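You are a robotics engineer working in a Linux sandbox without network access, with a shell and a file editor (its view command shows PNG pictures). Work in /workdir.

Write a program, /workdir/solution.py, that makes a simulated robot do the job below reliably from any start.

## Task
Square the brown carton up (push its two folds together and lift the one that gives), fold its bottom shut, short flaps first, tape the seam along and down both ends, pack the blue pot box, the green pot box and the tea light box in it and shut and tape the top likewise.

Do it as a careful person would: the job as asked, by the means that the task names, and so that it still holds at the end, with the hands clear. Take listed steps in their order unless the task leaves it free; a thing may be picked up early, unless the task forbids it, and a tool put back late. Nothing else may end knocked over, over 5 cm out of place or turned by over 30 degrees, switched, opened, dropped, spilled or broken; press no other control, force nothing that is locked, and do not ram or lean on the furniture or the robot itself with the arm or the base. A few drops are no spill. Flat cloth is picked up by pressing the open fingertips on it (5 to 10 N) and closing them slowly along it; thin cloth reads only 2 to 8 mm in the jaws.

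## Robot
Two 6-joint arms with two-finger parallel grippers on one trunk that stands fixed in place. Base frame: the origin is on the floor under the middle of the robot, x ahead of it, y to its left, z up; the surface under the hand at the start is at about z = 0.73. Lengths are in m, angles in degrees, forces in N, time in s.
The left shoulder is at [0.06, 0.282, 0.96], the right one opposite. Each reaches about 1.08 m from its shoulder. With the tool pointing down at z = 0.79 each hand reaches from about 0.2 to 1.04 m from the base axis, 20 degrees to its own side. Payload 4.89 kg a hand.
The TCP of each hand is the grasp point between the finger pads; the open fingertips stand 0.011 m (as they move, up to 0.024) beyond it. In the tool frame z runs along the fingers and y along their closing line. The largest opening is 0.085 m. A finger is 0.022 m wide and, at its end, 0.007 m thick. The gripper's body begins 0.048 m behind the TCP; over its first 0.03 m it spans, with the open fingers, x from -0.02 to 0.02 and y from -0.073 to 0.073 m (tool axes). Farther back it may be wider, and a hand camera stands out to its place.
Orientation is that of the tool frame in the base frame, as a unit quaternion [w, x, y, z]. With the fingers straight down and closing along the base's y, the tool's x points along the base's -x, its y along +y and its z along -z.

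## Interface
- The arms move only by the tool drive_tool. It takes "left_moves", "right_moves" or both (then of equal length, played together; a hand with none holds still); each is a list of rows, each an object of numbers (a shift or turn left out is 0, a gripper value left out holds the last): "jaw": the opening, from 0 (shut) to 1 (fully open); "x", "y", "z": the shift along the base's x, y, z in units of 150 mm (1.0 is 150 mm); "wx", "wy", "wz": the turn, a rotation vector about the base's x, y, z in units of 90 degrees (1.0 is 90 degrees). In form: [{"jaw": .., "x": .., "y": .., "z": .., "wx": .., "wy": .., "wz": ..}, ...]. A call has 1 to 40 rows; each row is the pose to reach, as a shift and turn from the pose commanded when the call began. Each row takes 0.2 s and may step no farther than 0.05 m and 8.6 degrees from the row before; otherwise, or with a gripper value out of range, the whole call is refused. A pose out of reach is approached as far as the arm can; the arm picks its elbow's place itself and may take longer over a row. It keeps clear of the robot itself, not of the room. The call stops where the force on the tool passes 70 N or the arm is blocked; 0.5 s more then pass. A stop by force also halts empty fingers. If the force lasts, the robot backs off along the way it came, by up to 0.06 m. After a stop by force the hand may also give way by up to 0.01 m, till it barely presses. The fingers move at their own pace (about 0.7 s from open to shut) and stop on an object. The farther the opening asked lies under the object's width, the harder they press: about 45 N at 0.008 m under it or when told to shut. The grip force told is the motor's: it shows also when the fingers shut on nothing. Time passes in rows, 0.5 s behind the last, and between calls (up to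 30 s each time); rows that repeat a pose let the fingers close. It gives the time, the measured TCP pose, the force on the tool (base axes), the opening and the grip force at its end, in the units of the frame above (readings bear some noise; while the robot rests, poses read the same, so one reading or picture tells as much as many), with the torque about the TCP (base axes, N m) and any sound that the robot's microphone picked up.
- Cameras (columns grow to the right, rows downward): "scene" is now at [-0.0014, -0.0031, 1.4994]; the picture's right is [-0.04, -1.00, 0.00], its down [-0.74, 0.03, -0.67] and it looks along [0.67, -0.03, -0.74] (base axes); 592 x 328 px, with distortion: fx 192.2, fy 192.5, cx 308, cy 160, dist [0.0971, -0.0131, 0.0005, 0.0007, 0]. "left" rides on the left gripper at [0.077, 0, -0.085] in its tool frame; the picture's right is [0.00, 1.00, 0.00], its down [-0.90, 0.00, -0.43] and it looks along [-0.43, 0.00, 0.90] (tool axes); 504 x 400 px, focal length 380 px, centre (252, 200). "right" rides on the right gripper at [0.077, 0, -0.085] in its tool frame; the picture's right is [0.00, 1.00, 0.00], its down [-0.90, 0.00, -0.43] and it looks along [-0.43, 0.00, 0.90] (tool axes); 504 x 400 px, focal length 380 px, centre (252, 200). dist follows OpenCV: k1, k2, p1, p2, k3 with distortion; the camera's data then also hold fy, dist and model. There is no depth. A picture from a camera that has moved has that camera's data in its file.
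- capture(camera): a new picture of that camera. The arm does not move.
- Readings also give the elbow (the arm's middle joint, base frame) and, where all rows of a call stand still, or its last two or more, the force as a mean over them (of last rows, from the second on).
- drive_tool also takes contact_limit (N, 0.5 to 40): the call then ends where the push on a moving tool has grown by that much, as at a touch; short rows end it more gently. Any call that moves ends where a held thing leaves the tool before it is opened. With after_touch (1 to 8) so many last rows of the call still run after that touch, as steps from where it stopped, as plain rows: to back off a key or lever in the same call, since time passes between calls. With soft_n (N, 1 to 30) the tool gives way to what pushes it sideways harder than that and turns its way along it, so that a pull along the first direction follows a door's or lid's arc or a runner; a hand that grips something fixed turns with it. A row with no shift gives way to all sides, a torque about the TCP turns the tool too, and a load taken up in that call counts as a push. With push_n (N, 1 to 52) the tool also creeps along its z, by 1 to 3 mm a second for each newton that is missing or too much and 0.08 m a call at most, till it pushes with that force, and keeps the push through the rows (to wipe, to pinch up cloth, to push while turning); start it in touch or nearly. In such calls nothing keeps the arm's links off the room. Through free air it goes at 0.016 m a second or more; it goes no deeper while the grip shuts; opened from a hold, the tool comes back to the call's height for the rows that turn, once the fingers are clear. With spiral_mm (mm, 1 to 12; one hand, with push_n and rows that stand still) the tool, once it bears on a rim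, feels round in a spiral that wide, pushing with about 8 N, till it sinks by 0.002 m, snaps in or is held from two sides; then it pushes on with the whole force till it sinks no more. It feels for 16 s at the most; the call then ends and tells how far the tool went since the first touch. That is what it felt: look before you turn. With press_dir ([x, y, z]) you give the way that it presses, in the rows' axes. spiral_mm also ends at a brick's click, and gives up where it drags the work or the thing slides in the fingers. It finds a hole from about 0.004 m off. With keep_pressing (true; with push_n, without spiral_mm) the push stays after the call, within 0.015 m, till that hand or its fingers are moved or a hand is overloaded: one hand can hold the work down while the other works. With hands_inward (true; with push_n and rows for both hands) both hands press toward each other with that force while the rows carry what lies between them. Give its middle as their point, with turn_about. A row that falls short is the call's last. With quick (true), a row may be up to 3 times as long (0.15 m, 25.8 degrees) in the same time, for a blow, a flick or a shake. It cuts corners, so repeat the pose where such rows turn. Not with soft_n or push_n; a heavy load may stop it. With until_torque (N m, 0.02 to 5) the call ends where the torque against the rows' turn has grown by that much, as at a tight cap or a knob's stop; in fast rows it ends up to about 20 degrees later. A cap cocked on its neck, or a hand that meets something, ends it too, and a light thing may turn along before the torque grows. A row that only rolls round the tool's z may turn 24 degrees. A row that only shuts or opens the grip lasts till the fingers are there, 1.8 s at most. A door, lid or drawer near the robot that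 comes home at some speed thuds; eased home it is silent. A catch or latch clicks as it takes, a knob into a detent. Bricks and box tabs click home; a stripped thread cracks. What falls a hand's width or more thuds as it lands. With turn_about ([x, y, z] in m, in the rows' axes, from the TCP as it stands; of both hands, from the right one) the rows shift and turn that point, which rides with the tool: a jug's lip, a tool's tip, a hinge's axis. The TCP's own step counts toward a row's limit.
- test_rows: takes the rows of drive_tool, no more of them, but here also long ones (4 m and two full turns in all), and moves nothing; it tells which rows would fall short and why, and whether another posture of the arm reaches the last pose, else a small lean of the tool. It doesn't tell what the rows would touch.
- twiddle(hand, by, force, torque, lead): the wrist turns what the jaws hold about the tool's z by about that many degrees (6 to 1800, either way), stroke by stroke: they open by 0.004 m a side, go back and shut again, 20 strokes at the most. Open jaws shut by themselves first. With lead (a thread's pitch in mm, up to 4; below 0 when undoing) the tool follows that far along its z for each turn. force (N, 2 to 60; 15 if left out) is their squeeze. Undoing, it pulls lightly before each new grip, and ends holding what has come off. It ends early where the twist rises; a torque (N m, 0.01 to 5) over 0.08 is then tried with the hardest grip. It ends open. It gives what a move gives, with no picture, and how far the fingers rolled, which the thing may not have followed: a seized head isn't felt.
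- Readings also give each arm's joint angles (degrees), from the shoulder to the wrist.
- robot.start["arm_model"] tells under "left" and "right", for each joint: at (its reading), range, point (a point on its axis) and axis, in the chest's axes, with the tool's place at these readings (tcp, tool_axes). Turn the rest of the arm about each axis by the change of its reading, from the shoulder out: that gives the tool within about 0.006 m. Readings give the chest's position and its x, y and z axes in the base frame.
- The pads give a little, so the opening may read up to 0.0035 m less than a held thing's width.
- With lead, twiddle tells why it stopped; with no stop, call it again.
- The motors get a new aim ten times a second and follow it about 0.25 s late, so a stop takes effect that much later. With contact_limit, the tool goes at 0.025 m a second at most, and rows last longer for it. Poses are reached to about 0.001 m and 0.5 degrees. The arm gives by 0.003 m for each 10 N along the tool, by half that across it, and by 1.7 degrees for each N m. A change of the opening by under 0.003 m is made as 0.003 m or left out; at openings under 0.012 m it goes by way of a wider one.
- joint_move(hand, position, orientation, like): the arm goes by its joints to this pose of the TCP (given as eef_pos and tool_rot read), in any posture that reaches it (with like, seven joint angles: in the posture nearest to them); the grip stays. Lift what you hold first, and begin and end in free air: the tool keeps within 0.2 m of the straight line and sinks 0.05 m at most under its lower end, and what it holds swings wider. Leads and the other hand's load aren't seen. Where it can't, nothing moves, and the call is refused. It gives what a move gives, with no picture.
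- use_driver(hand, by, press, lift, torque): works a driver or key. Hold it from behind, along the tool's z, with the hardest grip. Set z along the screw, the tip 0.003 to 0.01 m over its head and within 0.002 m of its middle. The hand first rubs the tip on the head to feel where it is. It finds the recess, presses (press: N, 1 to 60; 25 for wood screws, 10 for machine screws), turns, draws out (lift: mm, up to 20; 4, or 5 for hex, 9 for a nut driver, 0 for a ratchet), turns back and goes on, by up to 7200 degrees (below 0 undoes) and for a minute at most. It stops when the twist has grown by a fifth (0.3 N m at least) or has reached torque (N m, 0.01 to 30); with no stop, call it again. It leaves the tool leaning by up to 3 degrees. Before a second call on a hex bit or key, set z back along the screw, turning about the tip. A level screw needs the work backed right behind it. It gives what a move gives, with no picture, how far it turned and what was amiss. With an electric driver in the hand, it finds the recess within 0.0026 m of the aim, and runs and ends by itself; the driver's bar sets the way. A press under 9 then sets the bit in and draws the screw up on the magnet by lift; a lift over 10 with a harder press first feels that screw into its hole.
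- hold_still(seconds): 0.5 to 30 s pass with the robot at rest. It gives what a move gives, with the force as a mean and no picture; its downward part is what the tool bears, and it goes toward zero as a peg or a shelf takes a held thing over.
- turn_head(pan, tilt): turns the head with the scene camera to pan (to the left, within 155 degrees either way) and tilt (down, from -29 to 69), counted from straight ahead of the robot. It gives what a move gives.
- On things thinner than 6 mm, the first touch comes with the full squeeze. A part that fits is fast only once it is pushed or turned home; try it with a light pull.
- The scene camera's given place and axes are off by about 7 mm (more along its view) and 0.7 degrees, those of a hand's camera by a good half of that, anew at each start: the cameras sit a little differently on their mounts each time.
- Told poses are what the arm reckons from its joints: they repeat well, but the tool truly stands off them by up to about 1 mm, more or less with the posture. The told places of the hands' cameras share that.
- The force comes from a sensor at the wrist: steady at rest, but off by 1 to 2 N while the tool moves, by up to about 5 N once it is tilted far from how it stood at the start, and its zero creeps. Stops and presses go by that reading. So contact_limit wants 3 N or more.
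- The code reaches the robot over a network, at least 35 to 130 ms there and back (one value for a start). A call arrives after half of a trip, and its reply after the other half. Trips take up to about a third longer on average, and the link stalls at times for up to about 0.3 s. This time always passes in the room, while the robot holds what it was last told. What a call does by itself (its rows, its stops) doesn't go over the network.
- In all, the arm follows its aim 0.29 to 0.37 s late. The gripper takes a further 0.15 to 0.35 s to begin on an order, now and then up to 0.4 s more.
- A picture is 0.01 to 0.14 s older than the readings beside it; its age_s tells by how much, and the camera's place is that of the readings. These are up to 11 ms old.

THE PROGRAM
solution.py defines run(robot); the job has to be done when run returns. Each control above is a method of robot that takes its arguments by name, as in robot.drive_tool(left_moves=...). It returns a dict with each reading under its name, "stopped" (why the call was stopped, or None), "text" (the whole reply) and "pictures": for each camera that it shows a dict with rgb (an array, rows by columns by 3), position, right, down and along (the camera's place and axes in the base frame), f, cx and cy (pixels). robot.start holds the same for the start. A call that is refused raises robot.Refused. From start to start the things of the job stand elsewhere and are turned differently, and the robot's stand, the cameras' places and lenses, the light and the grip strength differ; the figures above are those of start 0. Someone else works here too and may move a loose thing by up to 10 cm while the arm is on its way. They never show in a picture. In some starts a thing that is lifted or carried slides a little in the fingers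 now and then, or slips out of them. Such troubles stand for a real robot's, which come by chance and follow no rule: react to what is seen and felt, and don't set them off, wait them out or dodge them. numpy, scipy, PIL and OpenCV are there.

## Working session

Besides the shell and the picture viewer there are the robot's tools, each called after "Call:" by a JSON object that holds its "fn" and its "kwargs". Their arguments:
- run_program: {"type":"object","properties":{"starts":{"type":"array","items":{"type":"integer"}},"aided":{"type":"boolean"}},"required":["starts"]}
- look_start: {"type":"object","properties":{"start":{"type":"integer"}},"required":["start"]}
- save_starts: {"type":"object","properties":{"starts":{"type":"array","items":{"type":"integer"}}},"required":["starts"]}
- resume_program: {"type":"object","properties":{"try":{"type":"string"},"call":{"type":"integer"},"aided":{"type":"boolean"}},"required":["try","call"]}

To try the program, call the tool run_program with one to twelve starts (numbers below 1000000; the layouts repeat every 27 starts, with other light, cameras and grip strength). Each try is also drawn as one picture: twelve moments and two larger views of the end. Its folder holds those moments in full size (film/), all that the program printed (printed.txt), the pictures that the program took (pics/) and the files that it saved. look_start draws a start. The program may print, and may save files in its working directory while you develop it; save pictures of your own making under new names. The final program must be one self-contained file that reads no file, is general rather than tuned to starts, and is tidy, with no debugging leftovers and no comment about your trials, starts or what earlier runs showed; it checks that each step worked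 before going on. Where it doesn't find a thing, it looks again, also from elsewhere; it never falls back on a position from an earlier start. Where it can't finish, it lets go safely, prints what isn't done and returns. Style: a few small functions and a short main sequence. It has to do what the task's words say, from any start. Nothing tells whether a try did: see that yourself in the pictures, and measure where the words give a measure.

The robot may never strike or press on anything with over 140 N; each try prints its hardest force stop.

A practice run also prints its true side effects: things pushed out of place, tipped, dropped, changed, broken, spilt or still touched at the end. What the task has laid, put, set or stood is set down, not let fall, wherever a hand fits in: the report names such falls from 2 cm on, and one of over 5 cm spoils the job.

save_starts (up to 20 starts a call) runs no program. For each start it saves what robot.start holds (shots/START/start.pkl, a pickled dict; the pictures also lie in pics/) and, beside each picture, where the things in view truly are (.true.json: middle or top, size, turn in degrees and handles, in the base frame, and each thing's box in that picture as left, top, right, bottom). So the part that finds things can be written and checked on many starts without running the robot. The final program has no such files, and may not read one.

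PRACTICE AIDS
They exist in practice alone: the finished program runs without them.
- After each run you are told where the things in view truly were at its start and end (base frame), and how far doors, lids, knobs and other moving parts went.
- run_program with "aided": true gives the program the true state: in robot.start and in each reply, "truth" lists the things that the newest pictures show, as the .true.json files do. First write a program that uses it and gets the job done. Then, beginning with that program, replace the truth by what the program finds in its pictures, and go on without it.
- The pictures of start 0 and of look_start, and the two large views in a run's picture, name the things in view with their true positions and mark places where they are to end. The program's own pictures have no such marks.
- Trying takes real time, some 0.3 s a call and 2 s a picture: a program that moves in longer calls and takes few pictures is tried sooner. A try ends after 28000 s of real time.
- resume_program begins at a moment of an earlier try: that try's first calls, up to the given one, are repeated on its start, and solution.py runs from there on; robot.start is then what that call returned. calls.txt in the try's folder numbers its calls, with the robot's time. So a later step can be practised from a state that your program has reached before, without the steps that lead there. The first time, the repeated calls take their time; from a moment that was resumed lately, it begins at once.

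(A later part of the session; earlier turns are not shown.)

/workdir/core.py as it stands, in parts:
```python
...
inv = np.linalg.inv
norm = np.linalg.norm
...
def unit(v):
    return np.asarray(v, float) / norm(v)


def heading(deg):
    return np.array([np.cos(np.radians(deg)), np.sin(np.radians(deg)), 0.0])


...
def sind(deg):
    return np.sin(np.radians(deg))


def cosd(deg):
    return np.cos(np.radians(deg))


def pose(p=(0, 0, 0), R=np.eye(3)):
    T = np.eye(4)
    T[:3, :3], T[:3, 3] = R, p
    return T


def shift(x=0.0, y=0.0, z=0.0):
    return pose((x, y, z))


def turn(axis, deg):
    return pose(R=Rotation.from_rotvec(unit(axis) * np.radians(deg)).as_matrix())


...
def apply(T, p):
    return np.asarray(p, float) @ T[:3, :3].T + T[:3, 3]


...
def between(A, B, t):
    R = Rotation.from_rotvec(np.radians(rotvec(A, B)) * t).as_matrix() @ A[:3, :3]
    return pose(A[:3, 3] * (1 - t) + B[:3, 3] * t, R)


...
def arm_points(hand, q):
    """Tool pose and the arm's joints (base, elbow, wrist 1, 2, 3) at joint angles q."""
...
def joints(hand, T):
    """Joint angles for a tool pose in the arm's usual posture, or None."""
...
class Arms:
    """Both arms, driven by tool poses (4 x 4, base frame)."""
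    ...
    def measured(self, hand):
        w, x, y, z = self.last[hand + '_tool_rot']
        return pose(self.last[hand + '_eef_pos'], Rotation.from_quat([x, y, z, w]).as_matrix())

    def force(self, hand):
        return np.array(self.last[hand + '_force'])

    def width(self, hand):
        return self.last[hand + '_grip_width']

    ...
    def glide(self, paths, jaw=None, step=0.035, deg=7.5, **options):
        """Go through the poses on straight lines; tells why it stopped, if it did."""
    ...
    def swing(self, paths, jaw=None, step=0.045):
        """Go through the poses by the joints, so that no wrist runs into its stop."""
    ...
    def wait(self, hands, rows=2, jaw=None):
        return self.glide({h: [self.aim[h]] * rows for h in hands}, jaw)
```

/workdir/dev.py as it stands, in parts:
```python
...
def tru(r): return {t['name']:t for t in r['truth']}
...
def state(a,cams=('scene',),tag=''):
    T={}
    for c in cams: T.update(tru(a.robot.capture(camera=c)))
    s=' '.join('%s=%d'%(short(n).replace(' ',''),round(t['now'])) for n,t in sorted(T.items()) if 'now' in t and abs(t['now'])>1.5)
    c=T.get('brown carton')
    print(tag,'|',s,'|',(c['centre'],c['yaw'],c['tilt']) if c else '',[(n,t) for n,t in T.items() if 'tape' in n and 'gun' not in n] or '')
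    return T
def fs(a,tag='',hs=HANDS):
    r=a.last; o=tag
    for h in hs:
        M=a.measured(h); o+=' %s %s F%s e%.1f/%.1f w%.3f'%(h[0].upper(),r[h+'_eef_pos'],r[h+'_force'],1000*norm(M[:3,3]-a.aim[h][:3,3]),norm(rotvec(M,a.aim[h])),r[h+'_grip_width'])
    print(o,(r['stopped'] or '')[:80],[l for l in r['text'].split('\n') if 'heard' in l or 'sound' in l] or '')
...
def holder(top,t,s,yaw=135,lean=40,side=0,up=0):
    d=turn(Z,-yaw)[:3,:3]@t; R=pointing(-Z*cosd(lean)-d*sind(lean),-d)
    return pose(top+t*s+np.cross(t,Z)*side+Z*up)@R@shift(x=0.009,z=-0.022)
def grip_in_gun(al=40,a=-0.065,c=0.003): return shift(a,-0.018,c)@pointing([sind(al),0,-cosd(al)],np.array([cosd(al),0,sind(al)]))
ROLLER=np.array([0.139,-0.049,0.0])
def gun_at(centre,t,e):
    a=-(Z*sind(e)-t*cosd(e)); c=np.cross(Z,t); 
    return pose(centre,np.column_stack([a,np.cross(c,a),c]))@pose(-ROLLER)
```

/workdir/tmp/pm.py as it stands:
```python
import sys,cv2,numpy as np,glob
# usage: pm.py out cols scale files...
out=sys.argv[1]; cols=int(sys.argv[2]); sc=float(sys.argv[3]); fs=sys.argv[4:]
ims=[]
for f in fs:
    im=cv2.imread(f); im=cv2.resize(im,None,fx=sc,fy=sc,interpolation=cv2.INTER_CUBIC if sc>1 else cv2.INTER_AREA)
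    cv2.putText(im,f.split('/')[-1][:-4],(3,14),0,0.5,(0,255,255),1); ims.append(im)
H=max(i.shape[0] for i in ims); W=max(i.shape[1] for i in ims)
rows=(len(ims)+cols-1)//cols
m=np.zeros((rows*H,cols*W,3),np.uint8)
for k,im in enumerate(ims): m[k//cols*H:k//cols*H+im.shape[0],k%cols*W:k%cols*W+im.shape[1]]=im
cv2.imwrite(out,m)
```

Call:
{"fn": "resume_program", "kwargs": {"try": "runs/019_start4", "call": 77, "aided": true}}

```text
start 4: the program ran to its end; ended at 138 s after 24 calls; force stops 0; side effects: tape gun on the floor; carton back bottom is still touched; carton front bottom is still touched; picture: runs/020_start4/film.png
truly, at the start (base frame, m): brown carton middle [0.624, 0.172, 0.744], turned -131.0 degrees; blue pot box middle [0.505, -0.244, 0.763], turned -149.0 degrees; brown carton inside top [0.59, 0.202, 0.815], turned -131.0 degrees; green pot box middle [0.302, 0.008, 0.763], turned 87.0 degrees; tea light box middle [0.371, -0.048, 0.76], turned 59.0 degrees; brown carton right top flap middle [0.575, -0.01, 0.746], turned to -0.0 degrees (shut 90.0, open 0.0); brown carton back top flap middle [0.597, 0.01, 0.753], turned to 0.0 degrees (shut 90.0, open 0.0); brown carton left bottom flap middle [0.581, 0.249, 0.75], turned to 0.0 degrees (shut 90.0, open 0.0); brown carton right wall middle [0.512, 0.044, 0.746], turned to 2.0 degrees (shut 90.0, open 0.0); brown carton front bottom flap middle [0.559, 0.229, 0.744], turned to 0.0 degrees (shut 90.0, open 0.0); brown carton back wall middle [0.532, 0.067, 0.753], turned to 178.0 degrees (shut 90.0, open 0.0); brown carton left wall middle [0.644, 0.195, 0.75], turned to 2.0 degrees (shut 90.0, open 0.0); red tape gun middle [0.843, 0.333, 0.771], turned -50.0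 degrees; carton leaflet middle [0.842, -0.158, 0.863], turned -138.0 degrees; brown carton left top flap middle [0.706, 0.141, 0.75], turned to 0.0 degrees (shut 90.0, open 0.0); brown carton back bottom flap middle [0.467, 0.123, 0.753], turned to 0.0 degrees (shut 90.0, open 0.0)
truly, at the end (base frame, m): brown carton middle [0.556, 0.19, 0.863], turned -148.0 degrees; blue pot box middle [0.505, -0.244, 0.763], turned -149.0 degrees; green pot box middle [0.302, 0.008, 0.763], turned 87.0 degrees; tea light box middle [0.369, -0.05, 0.76], turned 59.0 degrees; brown carton left bottom flap middle [0.65, 0.164, 0.904], turned to 99.7 degrees (shut 90.0, open 0.0); brown carton back bottom flap middle [0.612, 0.098, 0.915], turned to 88.4 degrees (shut 90.0, open 0.0); brown carton front bottom flap middle [0.575, 0.16, 0.915], turned to 88.6 degrees (shut 90.0, open 0.0); brown carton left wall middle [0.68, 0.182, 0.863], turned to 89.5 degrees (shut 90.0, open 0.0); brown carton back wall middle [0.63, 0.067, 0.863], turned to 90.5 degrees (shut 90.0, open 0.0); brown carton right bottom flap middle [0.537, 0.094, 0.905], turned to 98.4 degrees (shut 90.0, open 0.0); brown carton right wall middle [0.506, 0.075, 0.863], turned to 89.5 degrees (shut 90.0, open 0.0); brown carton front top flap middle [0.556, 0.19, 0.777], turned to -0.4 degrees (shut 90.0, open 0.0); packing board middle [0.631, 0.116, 0.736], turned -135.0 degrees; brown carton right top flap middle [0.506, 0.075, 0.781], turned to -0.0 degrees (shut 90.0, open 0.0); carton leaflet middle [0.842, -0.158, 0.863], turned -138.0 degrees; kiln stack board middle [0.725, 0.025, 0.579], turned -135.0 degrees
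truly, parts that move: brown carton right top flap turns from 90 (shut) to 0 (open) degrees: -0 at the start, -0 to -0 on the way, -0 at the end; brown carton back top flap turns from 90 (shut) to 0 (open) degrees: 0 at the start, 0 to 1.3 on the way, 1.2 at the end; brown carton left bottom flap turns from 90 (shut) to 0 (open) degrees: 0 at the start, 0 to 100.2 on the way, 99.7 at the end; brown carton right wall turns from 90 (shut) to 0 (open) degrees: 2 at the start, 2 to 89.5 on the way, 89.5 at the end; brown carton front bottom flap turns from 90 (shut) to 0 (open) degrees: 0 at the start, 0 to 91 on the way, 88.6 at the end; brown carton back wall turns from 90 (shut) to 0 (open) degrees: 178 at the start, 90.5 to 178 on the way, 90.5 at the end; brown carton left wall turns from 90 (shut) to 0 (open) degrees: 2 at the start, 2 to 89.5 on the way, 89.5 at the end; brown carton left top flap turns from 90 (shut) to 0 (open) degrees: 0 at the start, 0 to 0 on the way, 0 at the end
-2.3  0.7  3.6]
-0.122 -0.19078866246228354 -0.11661769280796468 -0.4 None [-2.3  0.8  3.6]
-0.119 -0.19078866246228354 -0.11661769280796468 -0.09999999999999998 None [-2.2  0.6  3.7]
-0.116 -0.10598385284664096 -0.16960961923128515 0.0 None [-2.3  0.6  3.7]
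-0.113 -0.19078866246228354 -0.11661769280796468 -0.09999999999999998 None [-2.1  0.7  3.7]
-0.110 0.16960961923128515 -0.10598385284664096 -0.2 None [-2.   0.7  3.8]
-0.107 0.1377967360389632 0.03181288319232213 -0.2 None [-2.   0.7  3.6]
-0.104 0.03181288319232219 -0.1377967360389631 -0.3 None [-2.   0.7  3.6]
-0.101 0.05299192642332054 0.08480480961564267 -0.4 None [-2.   0.8  3.8]
-0.098 -0.3603982816935688 -0.010633839961323673 -0.3 None [-2.1  0.8  3.7]
 | backB=88 backW=90 frontB=89 rightB=98 rightW=90 | ([0.556, 0.19, 0.863], -148.0, 90) 
u -0.040 -0.1166176928079646 0.19078866246228363 -0.5 None [-1.9  0.5  3.7]
u -0.025 0.3392192384625703 -0.2119677056932819 -0.5 None [-1.9  0.7  3.8]
u -0.010 -0.10598385284664096 -0.16960961923128515 -0.2 None [-1.9  0.7  3.9]
 | backB=88 backW=90 frontB=89 leftB=100 leftW=90 rightB=98 rightW=90 | ([0.556, 0.19, 0.863], -148.0, 90) 
dict_keys(['brown carton', 'blue pot box', 'green pot box', 'tea light box', 'brown carton back bottom flap', 'brown carton front bottom flap', 'brown carton back wall', 'brown carton right bottom flap', 'brown carton left top flap', 'brown carton right wall', 'brown carton back top flap', 'brown carton front top flap', 'packing board', 'brown carton right top flap', 'carton leaflet', 'kiln stack board', 'brown carton left bottom flap', 'brown carton left wall'])
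time_s: 137.6
left_eef_pos: [0.425, 0.0263, 1.0887]
left_tool_rot: [0.4, 0.499, 0.768, -0.039]
left_force: [1.0, -1.0, 0.3]
left_mean force: [1.13, -0.78, 0.2]
left_wrist_torque: [0.11, 0.12, -0.02]
left_grip_width: 0.0
left_grip_force: 19.2
left_joint angles: [29.7, -9.4, 0.0, 130.1, 167.8, 83.5, -33.5]
left_elbow: [-0.003, 0.4478, 1.3791]
right_eef_pos: [0.6404, 0.1553, 0.9404]
right_tool_rot: [-0.212, 0.738, 0.578, 0.276]
right_force: [-1.9, 0.7, 3.9]
right_mean force: [-1.88, 0.66, 3.82]
right_wrist_torque: [0.1, -0.24, -0.08]
right_grip_width: 0.0504
right_grip_force: 0.7
right_joint angles: [26.7, 38.0, 0.0, 86.1, 153.7, 60.6, 138.5]
right_elbow: [0.291, -0.296, 1.2951]
left joints allow a turn about the tool's z of: [140.0, -200.0]
chest position: [0.0, 0.0, 0.9601]
chest axes: [[1.0, 0.0, 0.0001], [0.0, 1.0, 0.0], [-0.0001, 0.0, 1.0]]
head pan, tilt: [4.6, 55.8]
```

```bash
cd /workdir; head -12 runs/020_start4/printed.txt | cut -c1-400; cat runs/020_start4/calls.txt | tail -28; ls runs/020_start4/ runs/020_start4/film runs/020_start4/pics
```

```text
ready L [0.3807, -0.001, 1.0442] F[1.0, -0.8, 0.5] e0.7/0.2 w0.000 R [0.6403, 0.1553, 0.9404] F[-2.3, 0.6, 3.7] e2.7/0.4 w0.050  
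 | backB=88 backW=90 frontB=89 leftB=100 leftW=90 rightB=98 rightW=90 | ([0.556, 0.19, 0.863], -148.0, 90) 
None [ 0.3864 -0.0001  0.9764]
dict_keys(['brown carton', 'blue pot box', 'green pot box', 'tea light box', 'brown carton left bottom flap', 'brown carton back bottom flap', 'brown carton front bottom flap', 'brown carton left wall', 'brown carton back wall', 'brown carton right bottom flap', 'brown carton left top flap', 'brown carton right wall', 'brown carton back top flap', 'brown carton front top flap', 'packing board', 'b
-0.125 0.10598385284664101 0.16960961923128526 0.09999999999999998 None [-2.3  0.7  3.6]
-0.122 -0.19078866246228354 -0.11661769280796468 -0.4 None [-2.3  0.8  3.6]
-0.119 -0.19078866246228354 -0.11661769280796468 -0.09999999999999998 None [-2.2  0.6  3.7]
-0.116 -0.10598385284664096 -0.16960961923128515 0.0 None [-2.3  0.6  3.7]
-0.113 -0.19078866246228354 -0.11661769280796468 -0.09999999999999998 None [-2.1  0.7  3.7]
-0.110 0.16960961923128515 -0.10598385284664096 -0.2 None [-2.   0.7  3.8]
-0.107 0.1377967360389632 0.03181288319232213 -0.2 None [-2.   0.7  3.6]
-0.104 0.03181288319232219 -0.1377967360389631 -0.3 None [-2.   0.7  3.6]
74 101.3 s drive_tool
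75 103.6 s drive_tool
76 105.9 s drive_tool
77 107.8 s drive_tool
78 114.4 s drive_tool
79 115.2 s drive_tool
80 117.9 s drive_tool
81 119.0 s drive_tool
82 119.1 s capture
83 119.1 s capture
84 120.8 s drive_tool
85 122.1 s drive_tool
86 123.4 s drive_tool
87 124.7 s drive_tool
88 126.0 s drive_tool
89 127.3 s drive_tool
90 128.6 s drive_tool
91 129.9 s drive_tool
92 131.2 s drive_tool
93 132.4 s drive_tool
94 132.5 s capture
95 132.5 s capture
96 134.2 s drive_tool
97 135.9 s drive_tool
98 137.6 s drive_tool
99 137.7 s capture
100 137.7 s capture
101 137.8 s capture
runs/020_start4/:
calls.txt
film
film.png
pics
printed.txt
solution.py

runs/020_start4/film:
00_60s.png
01_68s.png
02_75s.png
03_87s.png
04_92s.png
05_99s.png
06_106s.png
07_114s.png
08_119s.png
09_132s.png
10_138s.png
11_138s.png

runs/020_start4/pics:
104_scene.json
104_scene.png
105_left.json
105_left.png
117_scene.json
117_scene.png
118_left.json
118_left.png
122_scene.json
122_scene.png
123_left.json
123_left.png
124_right.json
124_right.png
```

View /workdir/runs/020_start4/film.png

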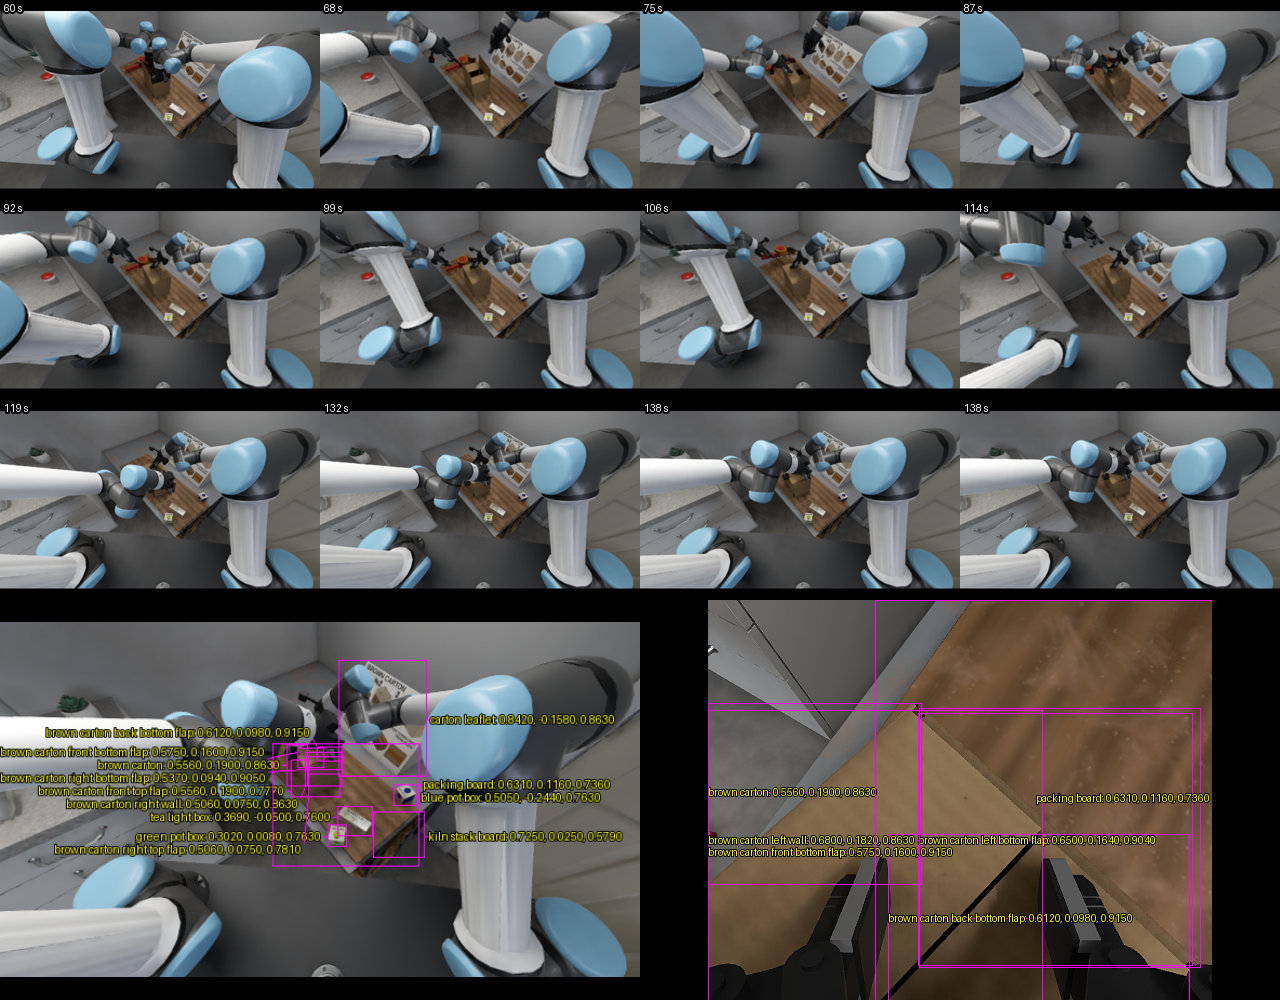

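```bash
cd /workdir; cat > tmp/t1.py <<'E'
import sys; sys.path.insert(0,'/workdir')
from dev import *
top=np.array([0.593,0.129,0.9175]); t=heading(32); G=grip_in_gun(46,-0.065,0.002); l=np.cross(Z,t)
P=shift(z=0.3)@pose([0.843,0.333,0.771])@turn(Z,-49.5)@grip_in_gun()
q0=joints('left',P); q1=joints('left',gun_at(top+Z*0.12+l*0.1,t,70)@G)
for k in np.linspace(0,1,11):
    T=arm_points('left',q0+(q1-q0)*k)[0]; g=T@inv(G)
    print('%.1f'%k,T[:3,3],'roller',apply(g,ROLLER),'gravity in gun frame',-g[2,:3])
E
python3 tmp/t1.py
cat > solution.py <<'E'
import sys; sys.path.insert(0,'/workdir')
from dev import *
def run(robot):
    a=Arms(robot)
    top=np.array([0.593,0.129,0.9175]); t=heading(32); l=np.cross(Z,t); G=grip_in_gun(46,-0.065,0.002)
    def g(s,u,e=70,k=0): return gun_at(top+t*s+Z*u+l*k,t,e)@G
    q0=joints('left',a.aim['left']); q1=joints('left',g(0,0.12,70,0.1))
    for k in np.linspace(0,1,7):
        if k: a.swing({'left':[arm_points('left',q0+(q1-q0)*k)[0]]})
        fs(a,'%.2f'%k); print(a.last['left_grip_force'],a.last['left_wrist_torque'])
        T=tru(robot.capture(camera='left')); gn=T.get('red tape gun')
        if gn: print('  gun in tool',apply(inv(a.measured('left')),gn['centre']),gn)
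        if a.width('left')<0.01: break
E
```

```text
0.0 [0.7871 0.3707 1.074 ] roller [0.8952 0.1965 1.0507] gravity in gun frame [ 0.1045 -0.     -0.9945]
0.1 [0.7608 0.3407 1.1002] roller [0.8261 0.1484 1.0636] gravity in gun frame [ 0.1347 -0.2327 -0.9632]
0.2 [0.732  0.3122 1.1239] roller [0.7552 0.1161 1.0641] gravity in gun frame [ 0.2187 -0.4353 -0.8733]
0.3 [0.7012 0.2856 1.145 ] roller [0.688  0.1004 1.055 ] gravity in gun frame [ 0.3456 -0.582  -0.7361]
0.4 [0.6685 0.2611 1.1635] roller [0.6296 0.1003 1.0402] gravity in gun frame [ 0.4994 -0.654  -0.5682]
0.5 [0.6344 0.2388 1.1793] roller [0.5836 0.1129 1.0239] gravity in gun frame [ 0.6604 -0.6417 -0.39  ]
0.6 [0.5992 0.2188 1.1924] roller [0.5517 0.1343 1.0102] gravity in gun frame [ 0.8078 -0.5457 -0.2229]
0.7 [0.5633 0.2013 1.2028] roller [0.534  0.1597 1.0028] gravity in gun frame [ 0.9223 -0.3766 -0.0871]
0.8 [0.5271 0.1861 1.2106] roller [0.5286 0.1843 1.0043] gravity in gun frame [ 0.988  -0.1543  0.0012]
0.9 [0.4909 0.1734 1.2159] roller [0.5321 0.2035 1.0159] gravity in gun frame [0.995  0.0952 0.0314]
1.0 [0.4551 0.1631 1.2186] roller [0.54   0.2138 1.0375] gravity in gun frame [ 0.9397  0.342  -0.    ]
```

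Call:
{"fn": "resume_program", "kwargs": {"try": "runs/019_start4", "call": 77, "aided": true}}

```text
start 4: the program ran to its end; ended at 119 s after 13 calls; force stops 0; side effects: carton back bottom is still touched; carton front bottom is still touched; tape gun is still touched; picture: runs/021_start4/film.png
truly, at the start (base frame, m): brown carton middle [0.624, 0.172, 0.744], turned -131.0 degrees; blue pot box middle [0.505, -0.244, 0.763], turned -149.0 degrees; brown carton inside top [0.59, 0.202, 0.815], turned -131.0 degrees; green pot box middle [0.302, 0.008, 0.763], turned 87.0 degrees; tea light box middle [0.371, -0.048, 0.76], turned 59.0 degrees; brown carton right top flap middle [0.575, -0.01, 0.746], turned to -0.0 degrees (shut 90.0, open 0.0); brown carton back top flap middle [0.597, 0.01, 0.753], turned to 0.0 degrees (shut 90.0, open 0.0); brown carton left bottom flap middle [0.581, 0.249, 0.75], turned to 0.0 degrees (shut 90.0, open 0.0); brown carton right wall middle [0.512, 0.044, 0.746], turned to 2.0 degrees (shut 90.0, open 0.0); brown carton front bottom flap middle [0.559, 0.229, 0.744], turned to 0.0 degrees (shut 90.0, open 0.0); brown carton back wall middle [0.532, 0.067, 0.753], turned to 178.0 degrees (shut 90.0, open 0.0); brown carton left wall middle [0.644, 0.195, 0.75], turned to 2.0 degrees (shut 90.0, open 0.0); red tape gun middle [0.843, 0.333, 0.771], turned -50.0 degrees; carton leaflet middle [0.842, -0.158, 0.863], turned -138.0 degrees; brown carton left top flap middle [0.706, 0.141, 0.75], turned to 0.0 degrees (shut 90.0, open 0.0); brown carton back bottom flap middle [0.467, 0.123, 0.753], turned to 0.0 degrees (shut 90.0, open 0.0)
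truly, at the end (base frame, m): brown carton middle [0.556, 0.19, 0.863], turned -148.0 degrees; blue pot box middle [0.505, -0.244, 0.763], turned -149.0 degrees; brown carton inside top [0.594, 0.129, 0.908], turned -148.0 degrees; green pot box middle [0.302, 0.008, 0.763], turned 87.0 degrees; tea light box middle [0.369, -0.05, 0.76], turned 59.0 degrees; brown carton left bottom flap middle [0.65, 0.164, 0.902], turned to 102.9 degrees (shut 90.0, open 0.0); brown carton back bottom flap middle [0.612, 0.098, 0.914], turned to 91.0 degrees (shut 90.0, open 0.0); brown carton front bottom flap middle [0.575, 0.16, 0.913], turned to 91.1 degrees (shut 90.0, open 0.0); red tape gun middle [0.462, 0.154, 1.156], turned 91.0 degrees; brown carton left wall middle [0.68, 0.182, 0.863], turned to 89.4 degrees (shut 90.0, open 0.0); brown carton right bottom flap middle [0.536, 0.094, 0.904], turned to 100.4 degrees (shut 90.0, open 0.0); brown carton right wall middle [0.506, 0.075, 0.863], turned to 89.4 degrees (shut 90.0, open 0.0); brown carton front top flap middle [0.556, 0.191, 0.777], turned to -0.6 degrees (shut 90.0, open 0.0); packing board middle [0.631, 0.116, 0.736], turned -135.0 degrees; brown carton right top flap middle [0.506, 0.075, 0.781], turned to -0.0 degrees (shut 90.0, open 0.0); carton leaflet middle [0.842, -0.158, 0.863], turned -138.0 degrees
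truly, parts that move: brown carton right top flap turns from 90 (shut) to 0 (open) degrees: -0 at the start, -0 to -0 on the way, -0 at the end; brown carton back top flap turns from 90 (shut) to 0 (open) degrees: 0 at the start, 0 to 0 on the way, 0 at the end; brown carton left bottom flap turns from 90 (shut) to 0 (open) degrees: 0 at the start, 0 to 102.9 on the way, 102.9 at the end; brown carton right wall turns from 90 (shut) to 0 (open) degrees: 2 at the start, 2 to 89.5 on the way, 89.4 at the end; brown carton front bottom flap turns from 90 (shut) to 0 (open) degrees: 0 at the start, 0 to 91.1 on the way, 91.1 at the end; brown carton back wall turns from 90 (shut) to 0 (open) degrees: 178 at the start, 90.5 to 178 on the way, 90.5 at the end; brown carton left wall turns from 90 (shut) to 0 (open) degrees: 2 at the start, 2 to 89.5 on the way, 89.4 at the end; brown carton left top flap turns from 90 (shut) to 0 (open) degrees: 0 at the start, 0 to 0 on the way, 0 at the end
 
23.6 [0.31, 0.42, -0.06]
  gun in tool [ 0.0447 -0.0173  0.0499] {'name': 'red tape gun', 'centre': [0.844, 0.332, 1.065], 'size': [0.307, 0.125, 0.058], 'yaw': -49.0, 'tilt': 6, 'foot_top_z': [1.02, 1.111], 'handles': [[0.77, 0.391, 1.075]]}
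0.17 L [0.7423, 0.3213, 1.1165] F[1.1, -0.5, -3.9] e0.4/0.3 w0.022 R [0.6404, 0.1555, 0.9377] F[-2.3, 0.8, 15.4] e0.0/0.0 w0.052  
23.7 [0.4, 0.33, -0.07]
  gun in tool [ 0.0445 -0.0163  0.0496] {'name': 'red tape gun', 'centre': [0.779, 0.264, 1.108], 'size': [0.307, 0.125, 0.058], 'yaw': -71.0, 'tilt': 25, 'foot_top_z': [1.029, 1.187], 'handles': [[0.734, 0.346, 1.12]]}
0.33 L [0.6911, 0.2773, 1.1516] F[3.4, -0.3, -3.1] e0.3/0.9 w0.022 R [0.6402, 0.1555, 0.9376] F[-4.2, -0.5, 15.2] e0.2/0.4 w0.053  
24.0 [0.29, -0.03, 0.4]
  gun in tool [ 0.0447 -0.0168  0.0501] {'name': 'red tape gun', 'centre': [0.706, 0.212, 1.134], 'size': [0.307, 0.125, 0.058], 'yaw': -89.0, 'tilt': 47, 'foot_top_z': [1.015, 1.253], 'handles': [[0.691, 0.303, 1.161]]}
0.50 L [0.6354, 0.2382, 1.1852] F[8.6, -0.4, 7.3] e5.8/4.0 w0.026 R [0.6388, 0.1564, 0.9372] F[-8.6, 0.3, 11.4] e1.9/1.3 w0.053  
22.2 [-1.05, -1.01, 0.79]
  gun in tool [ 0.0193 -0.0199  0.0632] {'name': 'red tape gun', 'centre': [0.661, 0.184, 1.151], 'size': [0.307, 0.125, 0.058], 'yaw': -79.0, 'tilt': 82, 'foot_top_z': [0.997, 1.305], 'handles': [[0.642, 0.262, 1.203]]}
0.67 L [0.576, 0.2055, 1.1995] F[4.7, -2.2, -3.4] e1.4/0.4 w0.023 R [0.6391, 0.1565, 0.9376] F[-6.4, 1.0, 13.7] e1.6/0.6 w0.052  
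23.9 [0.18, -0.07, 0.14]
  gun in tool [-0.0087 -0.0167  0.071 ] {'name': 'red tape gun', 'centre': [0.618, 0.16, 1.16], 'size': [0.307, 0.125, 0.058], 'yaw': -54.0, 'tilt': 111, 'foot_top_z': [0.996, 1.324], 'handles': [[0.59, 0.218, 1.23]]}
0.83 L [0.5153, 0.1801, 1.2133] F[4.9, -2.3, -1.3] e1.6/1.2 w0.022 R [0.6384, 0.1566, 0.9374] F[-7.5, 1.8, 13.3] e2.3/0.8 w0.052  
24.5 [-0.08, -0.55, -0.08]
  gun in tool [-0.0198 -0.0163  0.0718] {'name': 'red tape gun', 'centre': [0.558, 0.127, 1.179], 'size': [0.307, 0.125, 0.058], 'yaw': -39.0, 'tilt': 129, 'foot_top_z': [1.038, 1.32], 'handles': [[0.521, 0.178, 1.25]]}
1.00 L [0.4549, 0.1624, 1.2188] F[1.2, -0.2, -4.1] e0.7/0.2 w0.022 R [0.6401, 0.1556, 0.9375] F[-4.3, -0.8, 14.2] e0.4/0.3 w0.052  
23.7 [0.01, 0.11, -0.1]
  gun in tool [ 0.0337 -0.0201  0.0503] {'name': 'red tape gun', 'centre': [0.462, 0.154, 1.156], 'size': [0.307, 0.125, 0.058], 'yaw': 92.0, 'tilt': 61, 'foot_top_z': [0.997, 1.315], 'handles': [[0.478, 0.11, 1.239]]}
```

```bash
cd /workdir; cat > geo2.py <<'E'
from dev import *
def caps(h,T,jaw=0.0,G=None):
    q=joints(h,T)
    if q is None: return None
    _,(B,E,W1,W2,W3,n)=arm_points(h,q); p=T[:3,3]; x,y,z=T[:3,:3].T; w=0.03+0.025*jaw; a5=unit(W3-W2)
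    C=[('upper',B-0.138*n,E-0.138*n,0.06),('elbow',E-0.16*n,E,0.06),('fore',E-0.007*n,W1-0.007*n,0.042),
       ('w1',W1+0.02*n,W2,0.042),('w2',W2-0.025*a5,W3,0.042),('w3',W3-0.025*z,p-0.11*z,0.042),
       ('knuckle',p-0.066*z-w*y,p-0.066*z+w*y,0.02),('cam',p-0.09*z+0.07*x-0.005*y,p-0.09*z+0.07*x+0.005*y,0.027)]
    for s in (-1,1): C.append(('finger',p-0.04*z+s*y*(0.0425*jaw+0.008),p+0.005*z+s*y*(0.0425*jaw+0.004),0.011))
    if G is not None:
        g=T@inv(G); f=lambda *v: apply(g,v)
        C+=[('handle',f(-.145,-.018,0),f(-.03,-.018,0),0.015),('head',f(.08,-.03,-.012),f(.135,-.045,-.012),0.018),('head',f(.08,-.03,.012),f(.135,-.045,.012),0.018)]
        for k in range(4): C.append(('roll',f(.032+.027*cosd(45*k),.01+.027*sind(45*k),0),f(.032-.027*cosd(45*k),.01-.027*sind(45*k),0),0.031))
    return C
def segd(a,b,c,d):
    u,v,w=b-a,d-c,a-c; A,Bq,C,D,E=u@u,u@v,v@v,u@w,v@w; den=A*C-Bq*Bq
    s=np.clip((Bq*E-C*D)/den,0,1) if den>1e-12 else 0
    t=np.clip((Bq*s+E)/max(C,1e-12),0,1); s=np.clip((Bq*t-D)/max(A,1e-12),0,1)
    return np.linalg.norm(w+s*u-t*v)
def gap(C1,C2):
    g=min((segd(a[1],a[2],b[1],b[2])-a[3]-b[3],a[0],b[0]) for a in C1 for b in C2); return (round(float(g[0]),3),)+g[1:]
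def boxgap(C,T,half,skip=()):
    Ti=inv(T); best=(9,'')
    for n,a,b,r in C:
        if n in skip: continue
        P=apply(Ti,a+np.linspace(0,1,8)[:,None]*(b-a)); d=norm(np.maximum(abs(P)-half,0),axis=1).min()-r
        if d<best[0]: best=(round(float(d),3),n)
    return best
def swingpath(h,Ts,n=10):
    qs=[joints(h,T) for T in Ts]
    if any(q is None for q in qs): return None
    return [arm_points(h,a+(b-a)*k)[0] for a,b in zip(qs,qs[1:]) for k in np.linspace(0,1,n)]
def linepath(Ts,n=10): return [between(a,b,k) for a,b in zip(Ts,Ts[1:]) for k in np.linspace(0,1,n)]
E
cat > tmp/t1.py <<'E'
import sys; sys.path.insert(0,'/workdir')
from geo2 import *
top=np.array([0.593,0.129,0.9175]); t=heading(32); G=grip_in_gun(46,-0.065,0.002); l=np.cross(Z,t)
def g(s,u,e=70,k=0): return gun_at(top+t*s+Z*u+l*k,t,e)@G
CR=caps('right',holder(top,t,0.06),0.6)
P=shift(z=0.3)@pose([0.843,0.333,0.771])@turn(Z,-49.5)@grip_in_gun()
box=pose(top-Z*0.09)@turn(Z,32)
for via in [[(0,0.12,70,0.1)],[(0.2,0.1,70,0.2),(0,0.06,70,0.1)],[(0.15,0.1,70,0.25),(0,0.06,70,0.1)],[(0.1,0.1,70,0.2),(-0.05,0.06,70,0.06)],[(0.25,0.06,70,0.2),(0,0.05,70,0.08)]]:
    p=swingpath('left',[P]+[g(*v) for v in via]+[g(-0.15,0.05)])
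    if p is None: print(via,'unreach'); continue
    Cs=[caps('left',T,0.25,G) for T in p]
    print(via,min(gap(C,CR) for C in Cs),min(boxgap(C,box,np.array([.104,.074,.09])) for C in Cs))
for s in (-0.115,-0.06,-0.03,0,0.02):
    print(s,[gap(caps('left',g(s,0.012,e),0.25,G),CR) for e in (50,70,90)])
E
python3 tmp/t1.py
```

```text
[(0, 0.12, 70, 0.1)] (-0.035, 'head', 'w3') (0.048, 'head')
[(0.2, 0.1, 70, 0.2), (0, 0.06, 70, 0.1)] (0.017, 'head', 'cam') (0.035, 'head')
[(0.15, 0.1, 70, 0.25), (0, 0.06, 70, 0.1)] (0.02, 'head', 'cam') (0.035, 'head')
[(0.1, 0.1, 70, 0.2), (-0.05, 0.06, 70, 0.06)] (-0.01, 'head', 'cam') (0.038, 'head')
[(0.25, 0.06, 70, 0.2), (0, 0.05, 70, 0.08)] (0.026, 'head', 'knuckle') (0.031, 'head')
-0.115 [(0.063, 'roll', 'w2'), (0.041, 'roll', 'w2'), (0.032, 'roll', 'w2')]
-0.06 [(0.047, 'head', 'knuckle'), (0.036, 'roll', 'w2'), (0.033, 'head', 'knuckle')]
-0.03 [(0.029, 'head', 'knuckle'), (0.02, 'head', 'knuckle'), (0.004, 'head', 'knuckle')]
0 [(0.009, 'head', 'finger'), (-0.004, 'head', 'knuckle'), (-0.023, 'head', 'knuckle')]
0.02 [(-0.007, 'head', 'finger'), (-0.019, 'head', 'knuckle'), (-0.036, 'head', 'knuckle')]
```

```bash
cd /workdir
cat > solution.py <<'E'
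import sys; sys.path.insert(0,'/workdir')
from dev import *
def run(robot):
    a=Arms(robot)
    top=np.array([0.593,0.129,0.9175]); t=heading(32); l=np.cross(Z,t); G=grip_in_gun(46,-0.065,0.002)
    def g(s,u,e=70,k=0): return gun_at(top+t*s+Z*u+l*k,t,e)@G
    a.swing({'left':[g(0.25,0.06,70,0.22),g(0,0.05,70,0.11),g(-0.15,0.05,70,0.02)]}); fs(a,'via'); a.glide({'left':[g(-0.15,-0.055)]}); a.wait(['left']); fs(a,'ready')
    T=state(a,('scene','left')); print(T.get('red tape gun'),(g(-0.15,-0.055)@inv(G))[:3,3])
    F0=a.force('left')
    for s in np.arange(-0.125,-0.095,0.003):
        a.glide({'left':[g(s,-0.055)]*3},step=0.01); d=a.force('left')-F0; print('%.3f %.1f %.1f %.1f'%(s,d@t,d@l,d[2]),a.last['stopped'],a.force('right'))
        if d@t<-6: break
    state(a,('scene','left'))
    for u in (-0.04,-0.025,-0.01):
        a.glide({'left':[g(s,u)]*3},step=0.005); d=a.force('left')-F0; print('u %.3f %.1f %.1f %.1f'%(u,d@t,d@l,d[2]),a.last['stopped'],a.force('right'))
    T=state(a,('scene','left','right')); print([k for k in T if 'carton' not in k])
E
```

```text
(no output)
```

Call:
{"fn": "resume_program", "kwargs": {"try": "runs/019_start4", "call": 77, "aided": true}}

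```text
start 4: the program ran to its end; ended at 134 s after 20 calls; force stops 0; side effects: carton back bottom is still touched; carton front bottom is still touched; tape gun is still touched; picture: runs/022_start4/film.png
truly, at the start (base frame, m): brown carton middle [0.624, 0.172, 0.744], turned -131.0 degrees; blue pot box middle [0.505, -0.244, 0.763], turned -149.0 degrees; brown carton inside top [0.59, 0.202, 0.815], turned -131.0 degrees; green pot box middle [0.302, 0.008, 0.763], turned 87.0 degrees; tea light box middle [0.371, -0.048, 0.76], turned 59.0 degrees; brown carton right top flap middle [0.575, -0.01, 0.746], turned to -0.0 degrees (shut 90.0, open 0.0); brown carton back top flap middle [0.597, 0.01, 0.753], turned to 0.0 degrees (shut 90.0, open 0.0); brown carton left bottom flap middle [0.581, 0.249, 0.75], turned to 0.0 degrees (shut 90.0, open 0.0); brown carton right wall middle [0.512, 0.044, 0.746], turned to 2.0 degrees (shut 90.0, open 0.0); brown carton front bottom flap middle [0.559, 0.229, 0.744], turned to 0.0 degrees (shut 90.0, open 0.0); brown carton back wall middle [0.532, 0.067, 0.753], turned to 178.0 degrees (shut 90.0, open 0.0); brown carton left wall middle [0.644, 0.195, 0.75], turned to 2.0 degrees (shut 90.0, open 0.0); red tape gun middle [0.843, 0.333, 0.771], turned -50.0 degrees; carton leaflet middle [0.842, -0.158, 0.863], turned -138.0 degrees; brown carton left top flap middle [0.706, 0.141, 0.75], turned to 0.0 degrees (shut 90.0, open 0.0); brown carton back bottom flap middle [0.467, 0.123, 0.753], turned to 0.0 degrees (shut 90.0, open 0.0)
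truly, at the end (base frame, m): brown carton middle [0.556, 0.191, 0.863], turned -148.0 degrees; blue pot box middle [0.505, -0.244, 0.763], turned -149.0 degrees; green pot box middle [0.302, 0.008, 0.763], turned 87.0 degrees; tea light box middle [0.369, -0.05, 0.76], turned 59.0 degrees; brown carton left bottom flap middle [0.65, 0.164, 0.904], turned to 100.2 degrees (shut 90.0, open 0.0); brown carton back bottom flap middle [0.612, 0.098, 0.914], turned to 90.9 degrees (shut 90.0, open 0.0); brown carton front bottom flap middle [0.575, 0.16, 0.913], turned to 91.0 degrees (shut 90.0, open 0.0); brown carton left wall middle [0.68, 0.183, 0.863], turned to 89.5 degrees (shut 90.0, open 0.0); red tape gun middle [0.419, 0.02, 1.019], turned 32.0 degrees; brown carton right bottom flap middle [0.537, 0.094, 0.905], turned to 98.3 degrees (shut 90.0, open 0.0); brown carton right wall middle [0.507, 0.076, 0.863], turned to 89.5 degrees (shut 90.0, open 0.0); brown carton front top flap middle [0.556, 0.191, 0.777], turned to -0.3 degrees (shut 90.0, open 0.0); packing board middle [0.631, 0.116, 0.736], turned -135.0 degrees; brown carton right top flap middle [0.507, 0.076, 0.781], turned to -0.0 degrees (shut 90.0, open 0.0); carton leaflet middle [0.842, -0.158, 0.863], turned -138.0 degrees; kiln stack board middle [0.725, 0.025, 0.579], turned -135.0 degrees
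truly, parts that move: brown carton right top flap turns from 90 (shut) to 0 (open) degrees: -0 at the start, -0 to -0 on the way, -0 at the end; brown carton back top flap turns from 90 (shut) to 0 (open) degrees: 0 at the start, 0 to 0 on the way, 0 at the end; brown carton left bottom flap turns from 90 (shut) to 0 (open) degrees: 0 at the start, 0 to 100.2 on the way, 100.2 at the end; brown carton right wall turns from 90 (shut) to 0 (open) degrees: 2 at the start, 2 to 89.5 on the way, 89.5 at the end; brown carton front bottom flap turns from 90 (shut) to 0 (open) degrees: 0 at the start, 0 to 91 on the way, 91 at the end; brown carton back wall turns from 90 (shut) to 0 (open) degrees: 178 at the start, 90.5 to 178 on the way, 90.5 at the end; brown carton left wall turns from 90 (shut) to 0 (open) degrees: 2 at the start, 2 to 89.5 on the way, 89.5 at the end; brown carton left top flap turns from 90 (shut) to 0 (open) degrees: 0 at the start, 0 to 0 on the way, 0 at the end
via L [0.3701, 0.0154, 1.1482] F[1.0, -0.4, -3.5] e0.6/0.5 w0.022 R [0.6404, 0.1556, 0.9377] F[-2.3, 1.3, 15.1] e0.1/0.0 w0.052  
ready L [0.3811, -0.0017, 1.0437] F[0.8, -0.9, -3.9] e0.6/0.2 w0.022 R [0.6404, 0.1556, 0.9377] F[-2.3, 1.2, 15.3] e0.1/0.0 w0.052  
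 | backB=91 backW=90 frontB=91 leftB=100 leftW=90 rightB=98 rightW=90 | ([0.556, 0.19, 0.863], -148.0, 90) 
{'name': 'red tape gun', 'centre': [0.387, 0.0, 0.975], 'size': [0.307, 0.125, 0.058], 'yaw': 31.0, 'tilt': 90, 'foot_top_z': [0.809, 1.14], 'handles': [[0.373, -0.007, 1.069]]} [ 0.3864 -0.0001  0.9764]
-0.125 0.1 0.0 0.4 None [-2.3  0.7 15.5]
-0.122 -0.1 -0.3 -0.1 None [-2.3  0.8 15.3]
-0.119 -0.0 0.4 0.4 None [-2.2  0.6 15.3]
-0.116 -2.1 0.2 0.4 None [-2.   0.9 15.1]
-0.113 -3.7 -0.2 0.3 None [-1.5  1.1 15.3]
-0.110 -5.3 -0.2 0.6 None [-1.2  1.5 15. ]
-0.107 -6.8 -0.7 0.4 None [-0.7  1.6 15. ]
 | backB=91 backW=90 frontB=91 leftB=100 leftW=90 rightB=98 rightW=90 | ([0.556, 0.191, 0.863], -148.0, 90) 
u -0.040 -5.6 -0.4 -0.9 None [-0.4  1.9 15. ]
u -0.025 -5.8 -0.5 -1.0 None [-0.1  2.2 15. ]
u -0.010 -5.2 0.1 -0.9 None [ 0.2  2.3 14.9]
 | backB=91 backW=90 frontB=91 leftB=100 leftW=90 rightB=98 rightW=90 | ([0.556, 0.191, 0.863], -148.0, 90) 
['blue pot box', 'green pot box', 'tea light box', 'red tape gun', 'packing board', 'kiln stack board']
```

```bash
cd /workdir; ls runs/022_start4/pics; python3 tmp/pm.py tmp/m.png 3 1 runs/022_start4/pics/*.png
```

```text
104_scene.json
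104_scene.png
105_left.json
105_left.png
114_scene.json
114_scene.png
115_left.json
115_left.png
119_scene.json
119_scene.png
120_left.json
120_left.png
121_right.json
121_right.png
```

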